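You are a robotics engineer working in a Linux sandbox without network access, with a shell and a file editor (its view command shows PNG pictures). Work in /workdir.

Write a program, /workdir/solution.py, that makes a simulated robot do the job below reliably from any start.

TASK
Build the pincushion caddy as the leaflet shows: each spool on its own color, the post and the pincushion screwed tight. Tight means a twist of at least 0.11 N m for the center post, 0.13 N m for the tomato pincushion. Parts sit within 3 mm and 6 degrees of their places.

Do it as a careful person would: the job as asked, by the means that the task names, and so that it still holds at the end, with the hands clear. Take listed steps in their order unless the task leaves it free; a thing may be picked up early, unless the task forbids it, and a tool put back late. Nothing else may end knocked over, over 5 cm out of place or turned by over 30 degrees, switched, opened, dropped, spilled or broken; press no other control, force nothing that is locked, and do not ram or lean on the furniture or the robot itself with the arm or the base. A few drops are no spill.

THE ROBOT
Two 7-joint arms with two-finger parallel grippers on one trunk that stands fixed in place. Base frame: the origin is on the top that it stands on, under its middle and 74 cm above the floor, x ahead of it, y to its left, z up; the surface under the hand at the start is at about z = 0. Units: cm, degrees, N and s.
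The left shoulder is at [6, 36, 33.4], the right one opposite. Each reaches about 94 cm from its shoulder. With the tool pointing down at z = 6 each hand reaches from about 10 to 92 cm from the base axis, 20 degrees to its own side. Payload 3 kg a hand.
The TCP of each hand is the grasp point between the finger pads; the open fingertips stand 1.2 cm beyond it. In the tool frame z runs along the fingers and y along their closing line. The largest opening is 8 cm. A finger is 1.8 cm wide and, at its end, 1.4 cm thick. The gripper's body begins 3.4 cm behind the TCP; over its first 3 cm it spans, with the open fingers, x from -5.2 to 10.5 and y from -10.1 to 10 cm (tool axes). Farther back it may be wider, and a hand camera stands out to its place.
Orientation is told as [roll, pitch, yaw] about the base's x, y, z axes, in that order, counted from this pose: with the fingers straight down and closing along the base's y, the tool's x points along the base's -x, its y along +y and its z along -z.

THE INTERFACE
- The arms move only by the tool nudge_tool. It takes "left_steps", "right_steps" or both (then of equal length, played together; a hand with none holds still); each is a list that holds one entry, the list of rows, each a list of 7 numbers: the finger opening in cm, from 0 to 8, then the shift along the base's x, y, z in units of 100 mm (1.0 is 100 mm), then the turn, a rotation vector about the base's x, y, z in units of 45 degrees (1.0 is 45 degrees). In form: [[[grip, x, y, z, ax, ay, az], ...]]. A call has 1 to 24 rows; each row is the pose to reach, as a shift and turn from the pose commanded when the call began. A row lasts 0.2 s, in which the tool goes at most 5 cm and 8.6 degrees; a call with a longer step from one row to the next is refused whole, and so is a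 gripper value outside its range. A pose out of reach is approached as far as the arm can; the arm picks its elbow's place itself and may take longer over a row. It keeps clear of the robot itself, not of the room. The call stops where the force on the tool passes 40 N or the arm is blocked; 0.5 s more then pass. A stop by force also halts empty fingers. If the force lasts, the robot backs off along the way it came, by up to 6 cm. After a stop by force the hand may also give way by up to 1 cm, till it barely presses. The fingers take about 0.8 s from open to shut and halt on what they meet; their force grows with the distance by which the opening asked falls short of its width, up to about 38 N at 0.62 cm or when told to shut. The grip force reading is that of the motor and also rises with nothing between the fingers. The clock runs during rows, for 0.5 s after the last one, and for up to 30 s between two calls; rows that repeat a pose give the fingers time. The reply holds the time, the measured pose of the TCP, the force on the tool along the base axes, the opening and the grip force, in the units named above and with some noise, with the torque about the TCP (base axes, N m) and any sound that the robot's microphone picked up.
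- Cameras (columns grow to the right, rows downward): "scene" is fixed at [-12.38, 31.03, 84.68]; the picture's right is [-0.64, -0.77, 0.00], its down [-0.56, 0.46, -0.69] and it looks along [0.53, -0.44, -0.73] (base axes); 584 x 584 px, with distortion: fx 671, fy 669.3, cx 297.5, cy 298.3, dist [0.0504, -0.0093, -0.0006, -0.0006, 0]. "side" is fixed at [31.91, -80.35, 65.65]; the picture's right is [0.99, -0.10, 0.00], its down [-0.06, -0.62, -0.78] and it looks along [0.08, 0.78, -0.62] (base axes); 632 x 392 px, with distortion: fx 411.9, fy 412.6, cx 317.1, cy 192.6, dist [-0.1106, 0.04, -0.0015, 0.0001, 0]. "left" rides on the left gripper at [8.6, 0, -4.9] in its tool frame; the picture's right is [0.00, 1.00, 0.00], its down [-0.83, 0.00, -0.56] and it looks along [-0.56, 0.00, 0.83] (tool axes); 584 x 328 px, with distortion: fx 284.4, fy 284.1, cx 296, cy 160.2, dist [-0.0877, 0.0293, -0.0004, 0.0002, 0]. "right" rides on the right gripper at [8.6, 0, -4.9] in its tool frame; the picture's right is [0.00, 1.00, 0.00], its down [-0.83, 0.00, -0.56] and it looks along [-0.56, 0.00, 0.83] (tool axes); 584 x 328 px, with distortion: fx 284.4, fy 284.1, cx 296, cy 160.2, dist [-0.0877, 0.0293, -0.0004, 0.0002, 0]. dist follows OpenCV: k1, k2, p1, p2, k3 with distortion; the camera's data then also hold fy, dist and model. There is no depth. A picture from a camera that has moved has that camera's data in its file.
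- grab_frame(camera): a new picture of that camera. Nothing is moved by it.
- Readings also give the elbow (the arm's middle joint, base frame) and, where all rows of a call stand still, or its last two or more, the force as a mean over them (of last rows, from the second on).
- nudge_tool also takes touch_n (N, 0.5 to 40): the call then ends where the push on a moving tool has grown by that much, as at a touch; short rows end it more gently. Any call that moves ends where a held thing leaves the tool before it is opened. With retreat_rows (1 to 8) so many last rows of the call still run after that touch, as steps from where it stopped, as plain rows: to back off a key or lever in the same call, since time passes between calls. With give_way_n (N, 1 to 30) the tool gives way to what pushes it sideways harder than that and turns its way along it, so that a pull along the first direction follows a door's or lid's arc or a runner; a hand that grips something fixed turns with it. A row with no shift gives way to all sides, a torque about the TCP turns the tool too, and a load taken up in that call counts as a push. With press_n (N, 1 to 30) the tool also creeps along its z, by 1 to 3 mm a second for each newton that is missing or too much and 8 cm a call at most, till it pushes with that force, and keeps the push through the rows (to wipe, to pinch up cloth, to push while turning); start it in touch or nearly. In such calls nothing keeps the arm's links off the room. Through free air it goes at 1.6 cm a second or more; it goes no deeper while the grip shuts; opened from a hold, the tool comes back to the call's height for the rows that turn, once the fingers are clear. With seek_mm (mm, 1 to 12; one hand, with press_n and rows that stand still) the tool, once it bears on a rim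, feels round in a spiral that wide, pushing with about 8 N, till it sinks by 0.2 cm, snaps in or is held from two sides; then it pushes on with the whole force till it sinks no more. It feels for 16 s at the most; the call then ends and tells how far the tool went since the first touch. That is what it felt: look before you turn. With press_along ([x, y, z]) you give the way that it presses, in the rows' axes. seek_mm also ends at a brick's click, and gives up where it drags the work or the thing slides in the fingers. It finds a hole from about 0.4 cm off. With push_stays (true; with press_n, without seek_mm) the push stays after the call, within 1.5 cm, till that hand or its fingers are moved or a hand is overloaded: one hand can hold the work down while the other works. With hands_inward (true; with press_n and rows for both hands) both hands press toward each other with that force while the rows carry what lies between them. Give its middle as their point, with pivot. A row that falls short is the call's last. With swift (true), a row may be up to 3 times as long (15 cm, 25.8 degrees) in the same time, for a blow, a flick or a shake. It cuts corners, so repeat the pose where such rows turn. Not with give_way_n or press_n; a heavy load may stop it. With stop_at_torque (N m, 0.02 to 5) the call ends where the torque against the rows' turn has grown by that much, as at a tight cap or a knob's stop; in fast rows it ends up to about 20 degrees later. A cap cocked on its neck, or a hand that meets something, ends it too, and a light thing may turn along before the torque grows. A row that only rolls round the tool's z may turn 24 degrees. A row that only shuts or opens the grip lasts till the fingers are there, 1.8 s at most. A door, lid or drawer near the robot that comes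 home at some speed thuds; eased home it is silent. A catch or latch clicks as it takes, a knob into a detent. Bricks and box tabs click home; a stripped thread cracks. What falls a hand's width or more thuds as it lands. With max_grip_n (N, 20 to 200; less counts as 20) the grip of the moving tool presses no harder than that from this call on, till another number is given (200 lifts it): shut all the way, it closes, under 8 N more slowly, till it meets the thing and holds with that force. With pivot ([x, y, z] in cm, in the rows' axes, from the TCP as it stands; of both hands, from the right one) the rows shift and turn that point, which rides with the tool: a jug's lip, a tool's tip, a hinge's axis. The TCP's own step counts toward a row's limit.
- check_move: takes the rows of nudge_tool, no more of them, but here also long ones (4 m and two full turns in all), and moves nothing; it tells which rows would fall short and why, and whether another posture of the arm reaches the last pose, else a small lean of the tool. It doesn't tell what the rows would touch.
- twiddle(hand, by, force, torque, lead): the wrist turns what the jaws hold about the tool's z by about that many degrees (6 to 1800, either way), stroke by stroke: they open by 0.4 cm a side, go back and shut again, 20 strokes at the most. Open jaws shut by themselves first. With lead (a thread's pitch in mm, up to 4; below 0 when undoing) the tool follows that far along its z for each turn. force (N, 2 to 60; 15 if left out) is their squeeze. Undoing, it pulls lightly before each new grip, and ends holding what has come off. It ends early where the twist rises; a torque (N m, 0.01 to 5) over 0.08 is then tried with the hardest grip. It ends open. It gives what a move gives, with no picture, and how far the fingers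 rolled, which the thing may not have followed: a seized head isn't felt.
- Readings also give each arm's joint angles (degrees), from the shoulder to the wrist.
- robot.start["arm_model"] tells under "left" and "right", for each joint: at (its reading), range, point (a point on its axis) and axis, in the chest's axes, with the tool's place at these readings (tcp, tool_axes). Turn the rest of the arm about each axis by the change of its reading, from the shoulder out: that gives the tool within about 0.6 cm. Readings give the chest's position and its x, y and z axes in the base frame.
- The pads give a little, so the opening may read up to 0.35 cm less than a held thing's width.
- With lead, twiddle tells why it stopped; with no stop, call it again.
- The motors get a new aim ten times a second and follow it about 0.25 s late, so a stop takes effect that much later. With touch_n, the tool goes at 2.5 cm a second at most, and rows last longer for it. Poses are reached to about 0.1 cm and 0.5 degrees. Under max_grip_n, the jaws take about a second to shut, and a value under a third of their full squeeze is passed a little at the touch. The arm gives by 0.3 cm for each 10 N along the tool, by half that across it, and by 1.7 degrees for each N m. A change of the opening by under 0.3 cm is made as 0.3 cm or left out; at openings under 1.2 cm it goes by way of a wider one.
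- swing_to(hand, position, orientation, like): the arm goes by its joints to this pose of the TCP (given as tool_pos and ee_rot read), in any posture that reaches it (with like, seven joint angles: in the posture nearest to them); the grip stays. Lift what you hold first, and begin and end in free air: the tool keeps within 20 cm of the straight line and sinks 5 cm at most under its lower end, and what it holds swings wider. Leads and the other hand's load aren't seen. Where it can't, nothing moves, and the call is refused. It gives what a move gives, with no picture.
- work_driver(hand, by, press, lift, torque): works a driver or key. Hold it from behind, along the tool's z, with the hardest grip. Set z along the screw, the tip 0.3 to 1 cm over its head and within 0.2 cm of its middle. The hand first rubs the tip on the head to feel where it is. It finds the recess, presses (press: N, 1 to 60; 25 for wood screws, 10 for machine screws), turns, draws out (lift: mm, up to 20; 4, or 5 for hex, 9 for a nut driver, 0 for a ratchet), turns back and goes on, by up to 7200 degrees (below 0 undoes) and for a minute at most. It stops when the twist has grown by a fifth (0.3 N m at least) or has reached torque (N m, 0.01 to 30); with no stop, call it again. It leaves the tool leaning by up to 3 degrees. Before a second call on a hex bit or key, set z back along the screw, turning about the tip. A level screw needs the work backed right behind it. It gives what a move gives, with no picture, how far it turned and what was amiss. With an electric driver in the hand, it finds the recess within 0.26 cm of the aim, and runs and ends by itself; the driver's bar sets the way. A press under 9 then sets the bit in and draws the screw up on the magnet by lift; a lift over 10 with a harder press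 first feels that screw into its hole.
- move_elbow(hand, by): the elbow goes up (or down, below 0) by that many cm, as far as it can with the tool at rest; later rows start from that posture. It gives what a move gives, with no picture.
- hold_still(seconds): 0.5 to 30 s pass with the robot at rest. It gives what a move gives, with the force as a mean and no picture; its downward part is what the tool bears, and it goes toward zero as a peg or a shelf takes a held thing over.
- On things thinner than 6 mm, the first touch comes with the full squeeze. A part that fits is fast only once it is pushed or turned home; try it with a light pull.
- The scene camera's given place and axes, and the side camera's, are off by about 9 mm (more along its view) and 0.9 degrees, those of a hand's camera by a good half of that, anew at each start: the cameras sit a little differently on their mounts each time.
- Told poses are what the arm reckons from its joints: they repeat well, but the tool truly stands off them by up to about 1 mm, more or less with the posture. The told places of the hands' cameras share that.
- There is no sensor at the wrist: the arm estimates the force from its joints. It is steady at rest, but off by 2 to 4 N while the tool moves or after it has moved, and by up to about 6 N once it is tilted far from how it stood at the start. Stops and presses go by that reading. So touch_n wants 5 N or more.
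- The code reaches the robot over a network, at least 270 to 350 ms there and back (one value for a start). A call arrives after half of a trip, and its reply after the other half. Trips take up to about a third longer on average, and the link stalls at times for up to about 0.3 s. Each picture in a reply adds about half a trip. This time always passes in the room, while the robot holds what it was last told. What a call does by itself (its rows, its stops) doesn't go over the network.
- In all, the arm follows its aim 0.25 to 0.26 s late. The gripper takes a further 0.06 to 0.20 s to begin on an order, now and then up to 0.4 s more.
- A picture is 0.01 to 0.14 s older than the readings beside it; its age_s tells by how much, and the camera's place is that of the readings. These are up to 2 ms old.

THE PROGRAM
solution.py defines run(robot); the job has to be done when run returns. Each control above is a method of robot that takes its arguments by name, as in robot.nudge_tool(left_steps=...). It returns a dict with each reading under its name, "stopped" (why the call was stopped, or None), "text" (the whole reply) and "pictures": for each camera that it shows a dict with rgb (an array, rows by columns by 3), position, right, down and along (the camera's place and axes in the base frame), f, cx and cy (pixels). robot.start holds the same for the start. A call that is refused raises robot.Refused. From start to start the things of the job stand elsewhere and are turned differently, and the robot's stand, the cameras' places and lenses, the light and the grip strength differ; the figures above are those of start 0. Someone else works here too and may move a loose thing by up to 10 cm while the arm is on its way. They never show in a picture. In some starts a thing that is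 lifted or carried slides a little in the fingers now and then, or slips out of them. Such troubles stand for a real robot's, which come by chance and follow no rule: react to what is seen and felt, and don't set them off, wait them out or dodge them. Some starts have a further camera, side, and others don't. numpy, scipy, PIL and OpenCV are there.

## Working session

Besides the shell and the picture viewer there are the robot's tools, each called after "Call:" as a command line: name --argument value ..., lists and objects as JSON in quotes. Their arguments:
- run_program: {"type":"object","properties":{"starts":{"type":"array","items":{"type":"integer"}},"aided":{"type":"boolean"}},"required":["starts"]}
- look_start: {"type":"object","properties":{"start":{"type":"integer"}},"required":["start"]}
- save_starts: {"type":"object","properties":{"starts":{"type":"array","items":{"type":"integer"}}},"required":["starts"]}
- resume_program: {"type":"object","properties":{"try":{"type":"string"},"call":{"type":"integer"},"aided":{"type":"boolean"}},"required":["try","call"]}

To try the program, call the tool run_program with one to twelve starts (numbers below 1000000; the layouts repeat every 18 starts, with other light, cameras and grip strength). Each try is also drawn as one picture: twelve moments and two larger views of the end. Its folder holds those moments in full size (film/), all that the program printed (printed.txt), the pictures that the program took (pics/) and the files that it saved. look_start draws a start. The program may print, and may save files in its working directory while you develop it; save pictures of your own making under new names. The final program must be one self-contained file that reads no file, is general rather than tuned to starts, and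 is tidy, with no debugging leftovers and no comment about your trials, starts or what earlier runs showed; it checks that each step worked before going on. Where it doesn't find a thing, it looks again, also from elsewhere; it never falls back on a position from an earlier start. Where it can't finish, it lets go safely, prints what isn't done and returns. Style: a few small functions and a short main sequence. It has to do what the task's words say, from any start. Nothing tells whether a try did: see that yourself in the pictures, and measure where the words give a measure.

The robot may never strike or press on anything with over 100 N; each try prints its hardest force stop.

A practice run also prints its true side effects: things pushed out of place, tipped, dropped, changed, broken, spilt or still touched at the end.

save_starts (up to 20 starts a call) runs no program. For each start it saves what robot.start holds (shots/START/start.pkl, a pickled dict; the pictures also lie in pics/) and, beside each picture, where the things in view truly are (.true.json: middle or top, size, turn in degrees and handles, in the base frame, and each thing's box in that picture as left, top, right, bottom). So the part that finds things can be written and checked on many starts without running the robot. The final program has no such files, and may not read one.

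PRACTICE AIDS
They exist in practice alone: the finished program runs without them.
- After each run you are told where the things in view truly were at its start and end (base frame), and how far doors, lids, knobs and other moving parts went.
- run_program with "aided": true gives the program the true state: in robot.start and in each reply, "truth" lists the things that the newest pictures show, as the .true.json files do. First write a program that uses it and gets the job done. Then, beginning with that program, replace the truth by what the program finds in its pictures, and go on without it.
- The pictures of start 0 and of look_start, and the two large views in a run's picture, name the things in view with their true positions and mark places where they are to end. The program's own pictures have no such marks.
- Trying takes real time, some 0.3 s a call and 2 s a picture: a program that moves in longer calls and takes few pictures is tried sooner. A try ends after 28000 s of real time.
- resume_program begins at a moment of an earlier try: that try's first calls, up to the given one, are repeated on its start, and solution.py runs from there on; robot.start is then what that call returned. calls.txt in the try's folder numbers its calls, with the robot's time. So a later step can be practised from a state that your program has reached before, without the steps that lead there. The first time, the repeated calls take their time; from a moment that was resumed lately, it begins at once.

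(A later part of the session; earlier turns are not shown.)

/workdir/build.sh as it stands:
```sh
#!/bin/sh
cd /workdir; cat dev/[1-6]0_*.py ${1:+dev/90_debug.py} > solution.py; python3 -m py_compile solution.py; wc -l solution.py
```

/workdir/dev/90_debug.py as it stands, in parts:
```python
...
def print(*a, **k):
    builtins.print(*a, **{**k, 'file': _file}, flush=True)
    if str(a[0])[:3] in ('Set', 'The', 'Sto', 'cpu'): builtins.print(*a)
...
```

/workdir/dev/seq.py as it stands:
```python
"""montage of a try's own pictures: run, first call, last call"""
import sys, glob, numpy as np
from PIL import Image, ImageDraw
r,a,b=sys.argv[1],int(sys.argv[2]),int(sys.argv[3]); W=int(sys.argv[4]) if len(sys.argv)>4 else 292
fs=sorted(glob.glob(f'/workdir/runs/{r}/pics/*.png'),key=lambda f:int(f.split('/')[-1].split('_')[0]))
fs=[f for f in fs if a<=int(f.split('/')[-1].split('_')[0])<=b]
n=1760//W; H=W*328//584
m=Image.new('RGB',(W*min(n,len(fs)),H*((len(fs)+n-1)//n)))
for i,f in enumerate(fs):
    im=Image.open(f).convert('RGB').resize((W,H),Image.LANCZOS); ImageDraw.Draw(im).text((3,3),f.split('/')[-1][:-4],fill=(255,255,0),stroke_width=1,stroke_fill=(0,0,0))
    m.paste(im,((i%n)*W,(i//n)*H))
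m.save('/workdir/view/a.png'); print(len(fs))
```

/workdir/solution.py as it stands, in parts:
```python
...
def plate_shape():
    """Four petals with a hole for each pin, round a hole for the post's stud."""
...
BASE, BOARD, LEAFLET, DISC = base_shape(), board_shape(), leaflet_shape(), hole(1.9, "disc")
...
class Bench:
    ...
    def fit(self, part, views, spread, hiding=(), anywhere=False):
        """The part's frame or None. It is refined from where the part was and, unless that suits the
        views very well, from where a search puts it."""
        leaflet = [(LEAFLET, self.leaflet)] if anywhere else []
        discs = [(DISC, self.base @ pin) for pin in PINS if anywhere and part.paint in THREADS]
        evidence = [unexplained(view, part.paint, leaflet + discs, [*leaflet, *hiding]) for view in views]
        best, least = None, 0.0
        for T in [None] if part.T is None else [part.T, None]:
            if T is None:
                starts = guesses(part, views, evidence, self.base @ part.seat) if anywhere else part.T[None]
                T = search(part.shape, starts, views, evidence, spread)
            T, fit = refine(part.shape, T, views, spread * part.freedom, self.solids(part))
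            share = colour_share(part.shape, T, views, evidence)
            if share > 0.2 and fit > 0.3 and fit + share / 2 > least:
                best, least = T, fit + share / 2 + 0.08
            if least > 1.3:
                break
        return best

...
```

```bash
cd /workdir && export OMP_NUM_THREADS=1 OPENBLAS_NUM_THREADS=1; python3 - <<'EOF'
import sys; sys.path.insert(0,'dev'); from ed import *
sub(B,"if share > 0.2 and fit > 0.3 and","if share > (0.2 if anywhere else 0.08) and fit > 0.3 and")
EOF
./build.sh; awk 'length>120' solution.py; diff solution.py dev/solution_037.py; python3 -c "
import solution as s
print(s.LEAFLET.skin.shape, s.BOARD.skin.shape, s.plate_shape().skin.shape, s.plate_shape().skin[:,6].sum())"
```

```text
1337 solution.py
378,379d377
<     skin += [(*point - depth * thickness * UP, *normal / norm(normal), norm(normal) * thickness / 2, PAINT[paint])
<              for depth in (0.25, 0.75) for point, normal in zip(points, out) if thickness]
903c901
<             if share > (0.2 if anywhere else 0.08) and fit > 0.3 and fit + share / 2 > least:
---
>             if share > 0.2 and fit > 0.3 and fit + share / 2 > least:
(768, 8) (1200, 8) (1856, 8) 70.4440664952431
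```

Call:
run_program --starts '[145,153,150,161,148,157]'

```text
start 145: the program ran to its end; ended at 1377 s after 604 calls; force stops 0; side effects: none; picture: runs/040_start145/film.png
truly, at the start (base frame, cm): silk spool middle [38.1, 28.0, 1.4], turned 172.0 degrees; silk spool middle [17.8, 10.2, 3.2], turned 8.0 degrees; silk spool middle [26.8, 16.3, 3.2], turned 94.0 degrees; silk spool middle [19.0, 16.9, 3.2], turned 30.0 degrees; petal plate middle [32.0, -23.0, 2.5], turned -90.0 degrees; center post middle [18.2, -26.8, 2.1], turned -53.0 degrees; tomato pincushion middle [16.7, -23.6, 3.1], turned 99.0 degrees; caddy leaflet middle [55.1, -8.1, 13.3], turned -91.0 degrees; caddy parts board middle [27.0, -23.5, 1.1], turned -90.0 degrees; caddy spool board middle [27.0, 15.5, 0.5], turned -90.0 degrees
truly, at the end (base frame, cm): silk spool middle [24.1, -6.8, 3.8], turned 84.0 degrees; silk spool middle [29.9, -1.2, 3.8], turned 4.0 degrees; silk spool middle [29.7, -6.9, 3.8], turned 29.0 degrees; silk spool middle [24.2, -1.1, 3.8], turned 81.0 degrees; petal plate middle [26.9, -4.0, 6.6], turned -92.0 degrees; center post middle [26.9, -4.0, 4.9], turned 69.0 degrees; tomato pincushion middle [26.9, -4.0, 8.9], turned -42.0 degrees
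The center post is tight at 0.51 N m.
The pincushion is tight at 0.40 N m.
The caddy is built.

start 153: the program ran to its end; ended at 1102 s after 489 calls; force stops 0; side effects: none; picture: runs/040_start153/film.png
truly, at the start (base frame, cm): silk spool middle [32.5, 20.2, 3.2], turned 16.0 degrees; silk spool middle [24.1, 22.3, 3.2], turned -119.0 degrees; silk spool middle [25.9, 7.1, 3.2], turned -161.0 degrees; silk spool middle [39.3, 18.8, 3.2], turned 44.0 degrees; petal plate middle [37.4, -23.1, 2.5], turned -90.0 degrees; center post middle [21.7, -15.4, 4.2], turned -101.0 degrees; tomato pincushion middle [21.7, -23.6, 3.1], turned 145.0 degrees; caddy leaflet middle [59.4, -5.1, 13.3], turned -87.0 degrees; caddy parts board middle [32.4, -23.6, 1.1], turned -90.0 degrees; caddy spool board middle [32.1, 16.2, 0.5], turned -92.0 degrees; caddy base middle [32.0, -4.0, 3.8], turned -90.0 degrees; caddy cutting mat middle [32.0, -4.0, 0.2], turned -90.0 degrees
truly, at the end (base frame, cm): silk spool middle [29.0, -6.8, 3.8], turned -101.0 degrees; silk spool middle [34.9, -1.2, 3.8], turned 134.0 degrees; silk spool middle [34.7, -6.9, 3.8], turned -127.0 degrees; silk spool middle [29.2, -1.1, 3.8], turned 127.0 degrees; petal plate middle [31.9, -4.1, 6.6], turned -92.0 degrees; center post middle [31.9, -4.0, 4.9], turned -65.0 degrees; tomato pincushion middle [31.9, -4.0, 8.9], turned 167.0 degrees
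The center post is tight at 0.22 N m.
The pincushion is tight at 0.39 N m.
The caddy is built.

start 150: the program ran to its end; ended at 1799 s after 793 calls; force stops 0; side effects: none; picture: runs/040_start150/film.png
truly, at the start (base frame, cm): silk spool middle [38.1, 31.9, 3.2], turned -136.0 degrees; silk spool middle [36.6, 13.1, 1.7], turned 178.0 degrees; silk spool middle [17.3, 24.0, 3.2], turned -144.0 degrees; silk spool middle [20.2, 38.4, 1.4], turned 4.0 degrees; petal plate middle [32.0, -13.0, 2.5], turned -90.0 degrees; center post middle [35.2, -4.4, 4.2], turned 104.0 degrees; tomato pincushion middle [12.8, -5.7, 2.3], turned -101.0 degrees; caddy leaflet middle [54.3, 9.4, 13.3], turned -84.0 degrees; caddy spool board middle [27.1, 25.9, 0.5], turned -90.0 degrees
truly, at the end (base frame, cm): silk spool middle [24.2, 3.4, 3.8], turned -117.0 degrees; silk spool middle [29.9, 9.0, 3.8], turned -125.0 degrees; silk spool middle [29.8, 3.2, 3.8], turned 170.0 degrees; silk spool middle [24.2, 9.0, 3.8], turned -107.0 degrees; petal plate middle [27.0, 6.2, 6.6], turned -91.0 degrees; center post middle [27.1, 6.1, 4.9], turned 86.0 degrees; tomato pincushion middle [27.1, 6.1, 8.9], turned -129.0 degrees
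The center post is tight at 0.29 N m.
Setback: the right arm was stopped: stopped (right hand): the held thing left the tool; the commanded pose is now the measured one.
Setback: the yellow spool isn't where it was.
The pincushion is tight at 0.38 N m.
The caddy is built.

start 161: the program ran to its end; ended at 1313 s after 589 calls; force stops 0; side effects: none; picture: runs/040_start161/film.png
truly, at the start (base frame, cm): silk spool middle [24.8, 17.3, 3.2], turned -169.0 degrees; silk spool middle [31.0, 27.5, 3.2], turned -16.0 degrees; silk spool middle [42.8, 34.3, 3.2], turned -141.0 degrees; silk spool middle [16.2, 28.4, 1.4], turned 97.0 degrees; petal plate middle [37.0, -13.0, 2.5], turned -90.0 degrees; center post middle [40.2, -6.5, 4.2], turned -92.0 degrees; tomato pincushion middle [27.7, -22.5, 3.1], turned 32.0 degrees; caddy leaflet middle [60.0, 4.7, 13.3], turned -94.0 degrees; caddy spool board middle [32.0, 25.5, 0.5], turned -90.0 degrees
truly, at the end (base frame, cm): silk spool middle [29.2, 3.2, 3.8], turned -65.0 degrees; silk spool middle [35.0, 8.8, 3.8], turned 9.0 degrees; silk spool middle [34.9, 3.2, 3.8], turned 164.0 degrees; silk spool middle [29.3, 8.9, 3.8], turned -53.0 degrees; petal plate middle [32.1, 6.0, 6.6], turned -91.0 degrees; center post middle [32.1, 6.1, 4.9], turned 3.0 degrees; tomato pincushion middle [32.1, 6.1, 8.9], turned 56.0 degrees
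The center post is tight at 0.18 N m.
Setback: the hand can't get to the blue spool.
The pincushion is tight at 0.26 N m.
The caddy is built.

start 148: the program ran to its end; ended at 1345 s after 584 calls; force stops 0; side effects: none; picture: runs/040_start148/film.png
truly, at the start (base frame, cm): silk spool middle [43.8, 21.9, 3.2], turned -12.0 degrees; silk spool middle [21.9, 8.9, 3.2], turned -172.0 degrees; silk spool middle [16.0, 27.3, 1.4], turned -97.0 degrees; silk spool middle [25.2, 17.9, 3.2], turned -125.0 degrees; petal plate middle [37.2, -24.3, 2.5], turned -89.0 degrees; center post middle [38.7, -33.4, 4.2], turned -53.0 degrees; tomato pincushion middle [22.1, -27.7, 3.1], turned -32.0 degrees; caddy leaflet middle [58.3, 5.3, 13.3], turned -94.0 degrees; caddy spool board middle [32.0, 15.5, 0.5], turned -90.0 degrees; caddy base middle [32.0, -4.0, 3.8], turned -90.0 degrees; caddy cutting mat middle [32.0, -4.0, 0.2], turned -90.0 degrees; caddy parts board middle [32.2, -24.9, 1.1], turned -89.0 degrees
truly, at the end (base frame, cm): silk spool middle [29.1, -6.9, 3.8], turned -137.0 degrees; silk spool middle [34.8, -1.3, 3.8], turned -142.0 degrees; silk spool middle [34.8, -7.0, 3.8], turned -19.0 degrees; silk spool middle [29.2, -1.2, 3.8], turned -63.0 degrees; petal plate middle [32.0, -4.1, 6.6], turned -91.0 degrees; center post middle [32.0, -4.0, 4.9], turned -42.0 degrees; tomato pincushion middle [32.0, -4.0, 8.9], turned -13.0 degrees
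The center post is tight at 0.18 N m.
Setback: the purple spool slipped out.
Setback: the blue spool isn't where it was.
The pincushion is tight at 0.36 N m.
The caddy is built.

start 157: the program ran to its end; ended at 1284 s after 564 calls; force stops 0; side effects: none; picture: runs/040_start157/film.png
truly, at the start (base frame, cm): silk spool middle [41.3, 24.1, 3.2], turned -111.0 degrees; silk spool middle [26.8, 8.0, 1.7], turned -180.0 degrees; silk spool middle [42.5, 16.7, 3.2], turned -50.0 degrees; silk spool middle [28.4, 28.7, 3.2], turned 44.0 degrees; petal plate middle [36.8, -20.0, 2.5], turned -91.0 degrees; center post middle [34.3, -12.6, 4.2], turned -179.0 degrees; tomato pincushion middle [21.0, -22.6, 3.1], turned -102.0 degrees; caddy leaflet middle [59.1, -6.0, 13.3], turned -97.0 degrees; caddy spool board middle [32.0, 20.5, 0.5], turned -90.0 degrees; caddy parts board middle [31.8, -20.3, 1.1], turned -91.0 degrees; caddy base middle [32.0, 1.0, 3.8], turned -90.0 degrees; caddy cutting mat middle [32.0, 1.0, 0.2], turned -90.0 degrees
truly, at the end (base frame, cm): silk spool middle [29.2, -1.8, 3.8], turned 91.0 degrees; silk spool middle [35.0, 3.7, 3.8], turned 114.0 degrees; silk spool middle [34.9, -1.8, 3.8], turned -61.0 degrees; silk spool middle [29.3, 3.9, 3.8], turned 146.0 degrees; petal plate middle [32.1, 1.0, 6.6], turned -1.0 degrees; center post middle [32.1, 1.0, 4.9], turned -105.0 degrees; tomato pincushion middle [32.1, 1.0, 8.9], turned -89.0 degrees
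The center post is tight at 0.18 N m.
Setback: the blue spool isn't where it was.
The pincushion is tight at 0.38 N m.
The caddy is built.
```

```bash
cd /workdir && export OMP_NUM_THREADS=1 OPENBLAS_NUM_THREADS=1; cp solution.py dev/solution_040.py; python3 dev/ends.py 040_start145,27,-4 040_start153,32,-4 040_start150,27,6 040_start161,32,6 040_start148,32,-4 040_start157,32,1; python3 -c "
from PIL import Image
im=Image.open('view/a.png'); im.resize((im.width*2//3,im.height*2//3),Image.LANCZOS).save('view/b.png')"; python3 dev/seq.py 040_start161 330 470 292
```

```text
26
```

View /workdir/view/b.png

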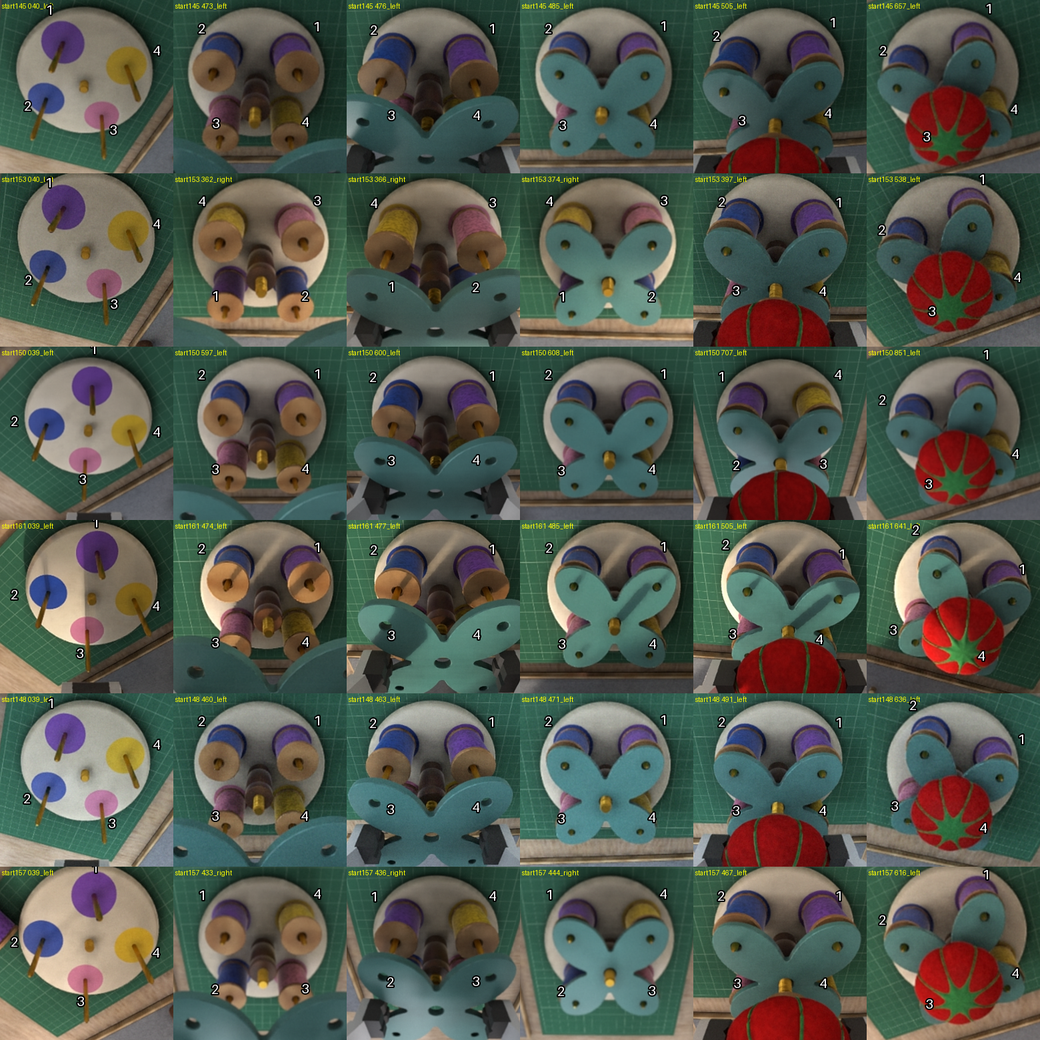

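View /workdir/view/a.png

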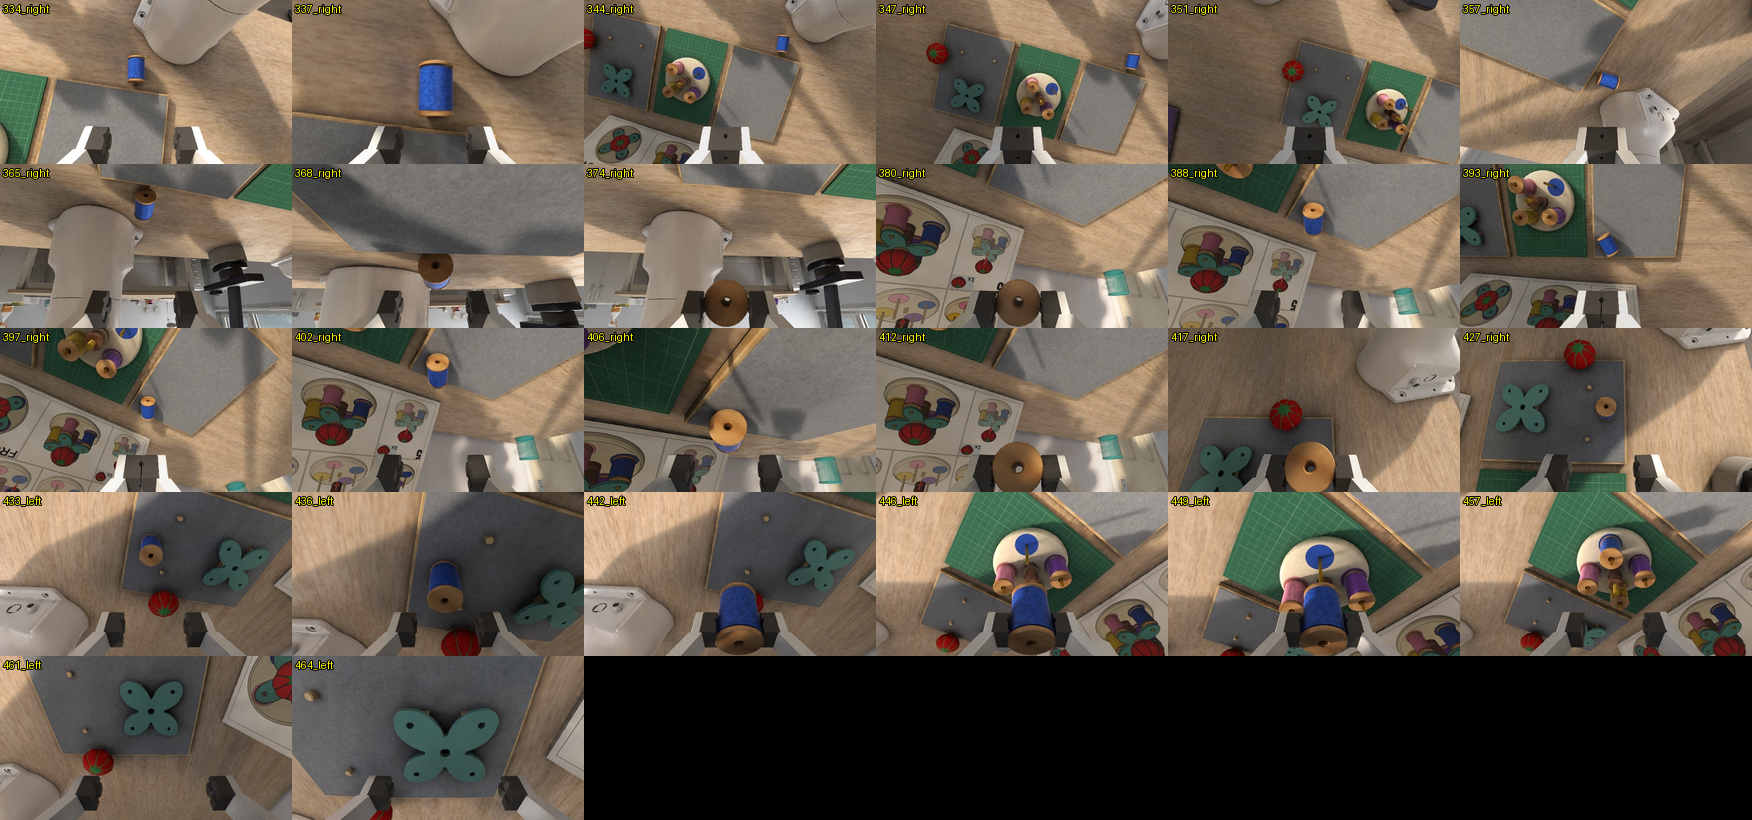

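Call:
run_program --starts '[144,146,147,149,151,152]'

```text
start 144: the program ran to its end; ended at 1269 s after 563 calls; force stops 0; side effects: none; picture: runs/041_start144/film.png
truly, at the start (base frame, cm): silk spool middle [39.8, 16.8, 3.2], turned 178.0 degrees; silk spool middle [41.7, 24.4, 3.2], turned -99.0 degrees; silk spool middle [30.9, 8.6, 3.2], turned -116.0 degrees; silk spool middle [23.2, 13.3, 3.2], turned -153.0 degrees; petal plate middle [37.0, -23.0, 2.5], turned -90.0 degrees; center post middle [29.5, -37.6, 1.1], turned 179.0 degrees; tomato pincushion middle [20.2, -15.0, 3.1], turned -123.0 degrees; caddy leaflet middle [60.1, 4.5, 13.3], turned -85.0 degrees
truly, at the end (base frame, cm): silk spool middle [29.2, -6.7, 3.8], turned 124.0 degrees; silk spool middle [34.9, -1.1, 3.8], turned -101.0 degrees; silk spool middle [34.8, -6.8, 3.8], turned 152.0 degrees; silk spool middle [29.2, -1.0, 3.8], turned -162.0 degrees; petal plate middle [32.0, -4.0, 6.6], turned -91.0 degrees; center post middle [32.0, -3.9, 4.9], turned 106.0 degrees; tomato pincushion middle [32.0, -3.9, 8.9], turned -40.0 degrees
The center post is tight at 0.22 N m.
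Setback: the pink spool isn't where it was.
The pincushion is tight at 0.36 N m.
The caddy is built.

start 146: the program ran to its end; ended at 1997 s after 887 calls; force stops 0; side effects: none; picture: runs/041_start146/film.png
truly, at the start (base frame, cm): silk spool middle [33.4, 24.2, 3.2], turned -21.0 degrees; silk spool middle [19.7, 21.4, 3.2], turned 56.0 degrees; silk spool middle [10.9, 20.0, 1.4], turned 82.0 degrees; silk spool middle [36.5, 31.1, 3.2], turned 47.0 degrees; petal plate middle [32.0, -13.0, 2.5], turned -90.0 degrees; center post middle [34.8, -20.1, 4.2], turned -29.0 degrees; tomato pincushion middle [16.1, -14.3, 3.1], turned 95.0 degrees; caddy leaflet middle [53.4, 10.0, 13.3], turned -83.0 degrees; caddy spool board middle [27.0, 25.5, 0.5], turned -90.0 degrees; caddy parts board middle [27.0, -13.5, 1.1], turned -90.0 degrees; caddy base middle [27.0, 6.0, 3.8], turned -90.0 degrees; caddy cutting mat middle [27.0, 6.0, 0.2], turned -90.0 degrees
truly, at the end (base frame, cm): silk spool middle [24.1, 3.2, 3.8], turned 51.0 degrees; silk spool middle [30.0, 8.8, 3.8], turned -62.0 degrees; silk spool middle [29.8, 3.1, 3.8], turned 55.0 degrees; silk spool middle [24.3, 9.0, 3.8], turned -46.0 degrees; petal plate middle [27.0, 6.0, 6.6], turned -92.0 degrees; center post middle [27.0, 6.0, 4.9], turned -25.0 degrees; tomato pincushion middle [27.0, 6.0, 8.9], turned 38.0 degrees
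The center post is tight at 0.22 N m.
Setback: the yellow spool doesn't sit well in the fingers.
Setback: the yellow spool doesn't sit well in the fingers.
Setback: the yellow spool doesn't sit well in the fingers.
Setback: the yellow spool doesn't sit well in the fingers.
Setback: the pincushion isn't where it was.
The pincushion is tight at 0.26 N m.
The caddy is built.

start 147: the program ran to its end; ended at 1248 s after 550 calls; force stops 0; side effects: none; picture: runs/041_start147/film.png
truly, at the start (base frame, cm): silk spool middle [34.2, 17.9, 3.2], turned 76.0 degrees; silk spool middle [16.3, 29.5, 3.2], turned -117.0 degrees; silk spool middle [33.4, 12.0, 3.2], turned 162.0 degrees; silk spool middle [21.8, 20.3, 3.2], turned 121.0 degrees; petal plate middle [27.0, -18.0, 2.5], turned -90.0 degrees; center post middle [17.7, -16.3, 4.2], turned -132.0 degrees; tomato pincushion middle [10.9, -22.5, 3.1], turned -71.0 degrees; caddy leaflet middle [51.3, 2.9, 13.3], turned -89.0 degrees; notebook middle [48.5, -68.0, 0.7], turned -96.0 degrees
truly, at the end (base frame, cm): silk spool middle [19.1, -1.9, 3.8], turned 132.0 degrees; silk spool middle [24.9, 3.8, 3.8], turned -86.0 degrees; silk spool middle [24.7, -1.9, 3.8], turned -117.0 degrees; silk spool middle [19.3, 3.9, 3.8], turned 78.0 degrees; petal plate middle [22.0, 1.0, 6.6], turned -92.0 degrees; center post middle [22.0, 1.0, 4.9], turned 140.0 degrees; tomato pincushion middle [22.0, 1.0, 8.9], turned -148.0 degrees; notebook middle [48.5, -68.0, 0.7], turned -96.0 degrees
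The center post is tight at 0.21 N m.
The pincushion is tight at 0.28 N m.
The caddy is built.

start 149: the program ran to its end; ended at 1425 s after 606 calls; force stops 0; side effects: none; picture: runs/041_start149/film.png
truly, at the start (base frame, cm): silk spool middle [15.2, 24.7, 3.2], turned 172.0 degrees; silk spool middle [17.5, 18.3, 1.7], turned 169.0 degrees; silk spool middle [36.5, 38.1, 3.2], turned 87.0 degrees; silk spool middle [33.9, 22.2, 3.2], turned -130.0 degrees; petal plate middle [31.9, -8.5, 2.5], turned -91.0 degrees; center post middle [27.6, -17.3, 4.2], turned 53.0 degrees; tomato pincushion middle [20.7, -16.6, 3.1], turned -118.0 degrees; caddy leaflet middle [53.9, 12.8, 13.3], turned -99.0 degrees; caddy spool board middle [27.0, 30.5, 0.5], turned -90.0 degrees
truly, at the end (base frame, cm): silk spool middle [24.0, 8.3, 3.8], turned -137.0 degrees; silk spool middle [29.9, 13.9, 3.8], turned -149.0 degrees; silk spool middle [29.7, 8.2, 3.8], turned 150.0 degrees; silk spool middle [24.1, 13.9, 3.8], turned -103.0 degrees; petal plate middle [26.9, 11.0, 6.6], turned -91.0 degrees; center post middle [26.9, 11.0, 4.9], turned 113.0 degrees; tomato pincushion middle [26.9, 11.0, 8.9], turned -96.0 degrees
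The center post is tight at 0.23 N m.
The pincushion is tight at 0.29 N m.
The caddy is built.

start 151: the program ran to its end; ended at 1988 s after 855 calls; force stops 0; side effects: none; picture: runs/041_start151/film.png
truly, at the start (base frame, cm): silk spool middle [43.3, 27.3, 3.2], turned -97.0 degrees; silk spool middle [21.1, 26.1, 3.2], turned -34.0 degrees; silk spool middle [24.0, 12.8, 3.2], turned -86.0 degrees; silk spool middle [37.3, 20.7, 3.2], turned 100.0 degrees; petal plate middle [37.0, -20.0, 2.5], turned -89.0 degrees; center post middle [43.7, -6.8, 1.4], turned 0.0 degrees; tomato pincushion middle [25.6, -27.4, 3.1], turned 15.0 degrees; caddy leaflet middle [59.8, -0.9, 13.3], turned -94.0 degrees; caddy spool board middle [32.0, 20.5, 0.5], turned -90.0 degrees; caddy parts board middle [32.1, -20.5, 1.1], turned -89.0 degrees
truly, at the end (base frame, cm): silk spool middle [29.1, -1.7, 3.8], turned 127.0 degrees; silk spool middle [34.8, 3.8, 3.8], turned -156.0 degrees; silk spool middle [34.8, -1.8, 3.8], turned 159.0 degrees; silk spool middle [29.2, 3.9, 3.8], turned 133.0 degrees; petal plate middle [32.0, 1.0, 6.6], turned -1.0 degrees; center post middle [31.9, 1.0, 4.9], turned 144.0 degrees; tomato pincushion middle [31.9, 1.0, 8.9], turned 24.0 degrees
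Setback: the center post slipped out.
The center post is tight at 0.25 N m.
Setback: the purple spool slipped out.
Setback: the yellow spool slipped out.
Setback: the yellow spool slipped out.
Setback: the right arm was stopped: stopped (right hand): the held thing left the tool; the commanded pose is now the measured one.
Setback: the petal plate slipped out.
The pincushion is tight at 0.37 N m.
The caddy is built.

start 152: the program ran to its end; ended at 1515 s after 693 calls; force stops 0; side effects: none; picture: runs/041_start152/film.png
truly, at the start (base frame, cm): silk spool middle [43.9, 12.9, 1.7], turned -179.0 degrees; silk spool middle [35.6, 38.0, 1.4], turned -173.0 degrees; silk spool middle [23.8, 20.6, 3.2], turned -64.0 degrees; silk spool middle [40.5, 22.5, 3.2], turned -77.0 degrees; petal plate middle [37.0, -15.7, 2.5], turned -94.0 degrees; center post middle [30.1, -23.5, 4.2], turned -46.0 degrees; tomato pincushion middle [21.6, -20.2, 3.1], turned 95.0 degrees; caddy leaflet middle [61.3, 8.1, 13.3], turned -88.0 degrees; caddy parts board middle [32.0, -15.8, 1.1], turned -94.0 degrees; caddy spool board middle [32.0, 25.5, 0.5], turned -90.0 degrees; caddy base middle [32.0, 6.0, 3.8], turned -90.0 degrees; caddy cutting mat middle [32.0, 6.0, 0.2], turned -90.0 degrees
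truly, at the end (base frame, cm): silk spool middle [29.1, 3.3, 3.8], turned -41.0 degrees; silk spool middle [34.9, 8.8, 3.8], turned -163.0 degrees; silk spool middle [34.7, 3.2, 3.8], turned 0.0 degrees; silk spool middle [29.2, 8.9, 3.8], turned -113.0 degrees; petal plate middle [31.9, 6.0, 6.6], turned -91.0 degrees; center post middle [32.0, 6.0, 4.9], turned 71.0 degrees; tomato pincushion middle [32.0, 6.0, 8.9], turned 105.0 degrees
The center post is tight at 0.20 N m.
Setback: the blue spool isn't where it was.
The pincushion is tight at 0.28 N m.
The caddy is built.
```

Call:
run_program --starts '[154,155,156,158,159,160]'

```text
start 154: the program ran to its end; ended at 1499 s after 679 calls; force stops 0; side effects: none; picture: runs/042_start154/film.png
truly, at the start (base frame, cm): silk spool middle [43.1, 22.6, 3.2], turned -137.0 degrees; silk spool middle [30.6, 23.2, 3.2], turned -9.0 degrees; silk spool middle [16.6, 24.3, 1.4], turned -89.0 degrees; silk spool middle [15.7, 4.9, 1.4], turned 112.0 degrees; petal plate middle [37.0, -23.0, 2.5], turned -90.0 degrees; center post middle [15.0, -24.3, 1.1], turned -92.0 degrees; tomato pincushion middle [20.8, -12.4, 2.4], turned -113.0 degrees; caddy leaflet middle [58.9, -7.7, 13.3], turned -90.0 degrees; caddy spool board middle [32.1, 15.4, 0.5], turned -90.0 degrees
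truly, at the end (base frame, cm): silk spool middle [29.0, -6.9, 3.8], turned -91.0 degrees; silk spool middle [35.0, -1.3, 3.8], turned -111.0 degrees; silk spool middle [34.8, -6.9, 3.8], turned 54.0 degrees; silk spool middle [29.2, -1.1, 3.8], turned -97.0 degrees; petal plate middle [32.0, -4.1, 6.6], turned -92.0 degrees; center post middle [32.0, -4.1, 4.9], turned -7.0 degrees; tomato pincushion middle [32.0, -4.1, 8.9], turned -100.0 degrees
The center post is tight at 0.24 N m.
The pincushion is tight at 0.34 N m.
The caddy is built.

start 155: the program ran to its end; ended at 2442 s after 1028 calls; force stops 0; side effects: none; picture: runs/042_start155/film.png
truly, at the start (base frame, cm): silk spool middle [33.5, 29.3, 3.2], turned -155.0 degrees; silk spool middle [18.7, 33.8, 1.4], turned -10.0 degrees; silk spool middle [32.6, 19.3, 3.2], turned 52.0 degrees; silk spool middle [25.1, 28.0, 3.2], turned 165.0 degrees; petal plate middle [27.0, -18.0, 2.5], turned -90.0 degrees; center post middle [38.4, -24.4, 1.1], turned 89.0 degrees; tomato pincushion middle [12.0, -18.1, 3.1], turned -131.0 degrees; caddy leaflet middle [49.6, 3.9, 13.3], turned -88.0 degrees
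truly, at the end (base frame, cm): silk spool middle [19.2, -1.8, 3.8], turned -81.0 degrees; silk spool middle [25.0, 3.7, 3.8], turned -18.0 degrees; silk spool middle [24.8, -1.9, 3.8], turned 151.0 degrees; silk spool middle [19.3, 3.9, 3.8], turned -175.0 degrees; petal plate middle [22.1, 1.0, 6.6], turned -92.0 degrees; center post middle [22.1, 0.9, 4.9], turned 94.0 degrees; tomato pincushion middle [22.1, 0.9, 8.9], turned 84.0 degrees; notebook middle [48.5, -68.0, 0.7], turned -96.0 degrees
Setback: the center post isn't where it was.
The center post is tight at 0.20 N m.
Setback: the pincushion isn't where it was.
Setback: the pincushion isn't where it was.
Setback: the pincushion isn't where it was.
Setback: the pincushion isn't where it was.
Setback: the pincushion isn't where it was.
Setback: the pincushion isn't where it was.
Setback: the pincushion doesn't sit well in the fingers.
The pincushion is tight at 0.38 N m.
The caddy is built.

start 156: the program ran to its end; ended at 1210 s after 517 calls; force stops 0; side effects: none; picture: runs/042_start156/film.png
truly, at the start (base frame, cm): silk spool middle [21.8, 29.1, 1.4], turned 5.0 degrees; silk spool middle [20.6, 20.3, 3.2], turned 62.0 degrees; silk spool middle [31.8, 20.4, 3.2], turned -179.0 degrees; silk spool middle [43.6, 11.9, 3.2], turned 130.0 degrees; petal plate middle [37.2, -23.2, 2.5], turned -90.0 degrees; center post middle [20.4, -16.5, 4.2], turned 60.0 degrees; tomato pincushion middle [23.7, -22.9, 3.1], turned 150.0 degrees; caddy leaflet middle [60.4, -10.0, 13.3], turned -89.0 degrees; caddy parts board middle [32.2, -23.7, 1.1], turned -90.0 degrees; caddy spool board middle [32.0, 15.5, 0.5], turned -90.0 degrees; caddy base middle [32.0, -4.0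, 3.8], turned -90.0 degrees
truly, at the end (base frame, cm): silk spool middle [29.1, -6.7, 3.8], turned -96.0 degrees; silk spool middle [34.9, -1.1, 3.8], turned -12.0 degrees; silk spool middle [34.8, -6.8, 3.8], turned 173.0 degrees; silk spool middle [29.2, -1.1, 3.8], turned -35.0 degrees; petal plate middle [32.1, -3.9, 6.6], turned -91.0 degrees; center post middle [32.0, -4.0, 4.9], turned 58.0 degrees; tomato pincushion middle [32.0, -4.0, 8.9], turned -167.0 degrees
The center post is tight at 0.23 N m.
The pincushion is tight at 0.40 N m.
The caddy is built.

start 158: the program ran to its end; ended at 1691 s after 748 calls; force stops 0; side effects: none; picture: runs/042_start158/film.png
truly, at the start (base frame, cm): silk spool middle [41.8, 38.2, 1.4], turned 178.0 degrees; silk spool middle [31.0, 38.6, 1.4], turned -11.0 degrees; silk spool middle [41.6, 21.3, 3.2], turned -45.0 degrees; silk spool middle [22.9, 21.4, 3.2], turned 14.0 degrees; petal plate middle [37.0, -13.0, 2.5], turned -90.0 degrees; center post middle [39.4, 0.1, 1.4], turned -1.0 degrees; tomato pincushion middle [16.7, -19.4, 2.3], turned 84.0 degrees; caddy leaflet middle [58.3, 1.0, 13.3], turned -87.0 degrees; caddy parts board middle [32.0, -13.5, 1.1], turned -90.0 degrees; caddy base middle [32.0, 6.0, 3.8], turned -90.0 degrees; caddy cutting mat middle [32.0, 6.0, 0.2], turned -90.0 degrees; caddy spool board middle [32.0, 25.5, 0.5], turned -90.0 degrees
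truly, at the end (base frame, cm): silk spool middle [29.2, 3.2, 3.8], turned 165.0 degrees; silk spool middle [34.9, 8.7, 3.8], turned 116.0 degrees; silk spool middle [34.9, 3.0, 3.8], turned -80.0 degrees; silk spool middle [29.2, 8.8, 3.8], turned 127.0 degrees; petal plate middle [32.0, 6.0, 6.6], turned -91.0 degrees; center post middle [32.0, 5.9, 4.9], turned 37.0 degrees; tomato pincushion middle [32.0, 5.9, 8.9], turned -137.0 degrees
The center post is tight at 0.24 N m.
The pincushion is tight at 0.28 N m.
The caddy is built.

start 159: the program ran to its end; ended at 1555 s after 668 calls; force stops 0; side effects: none; picture: runs/042_start159/film.png
truly, at the start (base frame, cm): silk spool middle [40.8, 12.7, 3.2], turned 159.0 degrees; silk spool middle [20.8, 4.7, 1.7], turned 154.0 degrees; silk spool middle [21.6, 20.3, 3.2], turned 154.0 degrees; silk spool middle [29.0, 9.4, 3.2], turned 20.0 degrees; petal plate middle [37.0, -23.0, 2.5], turned -90.0 degrees; center post middle [14.0, -19.8, 1.1], turned -94.0 degrees; tomato pincushion middle [34.8, -32.7, 3.1], turned -169.0 degrees; caddy leaflet middle [59.5, -6.4, 13.3], turned -91.0 degrees; caddy parts board middle [32.0, -23.5, 1.1], turned -90.0 degrees; caddy base middle [32.0, -4.0, 3.8], turned -90.0 degrees; caddy cutting mat middle [32.0, -4.0, 0.2], turned -90.0 degrees
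truly, at the end (base frame, cm): silk spool middle [29.1, -6.7, 3.8], turned 58.0 degrees; silk spool middle [35.0, -1.2, 3.8], turned -85.0 degrees; silk spool middle [34.8, -6.8, 3.8], turned 171.0 degrees; silk spool middle [29.3, -1.0, 3.8], turned 24.0 degrees; petal plate middle [32.0, -3.9, 6.6], turned -92.0 degrees; center post middle [32.0, -4.0, 4.9], turned -90.0 degrees; tomato pincushion middle [32.0, -4.0, 8.9], turned 76.0 degrees
Setback: the left arm was stopped: stopped (left hand): the held thing left the tool; the commanded pose is now the measured one.
The center post is tight at 0.23 N m.
The pincushion is tight at 0.36 N m.
The caddy is built.

start 160: the program ran to its end; ended at 1467 s after 651 calls; force stops 0; side effects: none; picture: runs/042_start160/film.png
truly, at the start (base frame, cm): silk spool middle [42.2, 25.8, 1.4], turned 94.0 degrees; silk spool middle [21.5, 7.8, 1.7], turned 176.0 degrees; silk spool middle [37.1, 20.3, 3.2], turned -14.0 degrees; silk spool middle [21.7, 27.6, 3.2], turned -116.0 degrees; petal plate middle [32.0, -18.0, 2.5], turned -90.0 degrees; center post middle [17.4, -15.7, 4.2], turned 21.0 degrees; tomato pincushion middle [26.8, -26.6, 3.1], turned 172.0 degrees; caddy leaflet middle [54.6, -4.1, 13.3], turned -87.0 degrees; caddy parts board middle [27.0, -18.5, 1.1], turned -90.0 degrees
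truly, at the end (base frame, cm): silk spool middle [24.2, -1.7, 3.8], turned -119.0 degrees; silk spool middle [29.9, 3.9, 3.8], turned -3.0 degrees; silk spool middle [29.9, -1.8, 3.8], turned 103.0 degrees; silk spool middle [24.2, 3.9, 3.8], turned -163.0 degrees; petal plate middle [27.0, 1.0, 6.6], turned -91.0 degrees; center post middle [27.0, 1.1, 4.9], turned 63.0 degrees; tomato pincushion middle [27.0, 1.1, 8.9], turned 174.0 degrees
The center post is tight at 0.34 N m.
The pincushion is tight at 0.27 N m.
The caddy is built.
```

```bash
cd /workdir && export OMP_NUM_THREADS=1 OPENBLAS_NUM_THREADS=1; python3 dev/ends.py 041_start144,32,-4 041_start146,27,6 041_start147,22,1 041_start149,27,11 041_start151,32,1 041_start152,32,6; cp view/a.png view/c.png; python3 dev/ends.py 042_start154,32,-4 042_start155,22,1 042_start156,32,-4 042_start158,32,6 042_start159,32,-4 042_start160,27,1; python3 -c "
from PIL import Image
o=Image.new('RGB',(1872,936))
for i,f in enumerate('ca'): o.paste(Image.open(f'view/{f}.png').resize((936,936),Image.LANCZOS),(936*i,0))
o.save('view/b.png')"; python3 dev/seq.py 042_start155 560 960 220
```

```text
64
```

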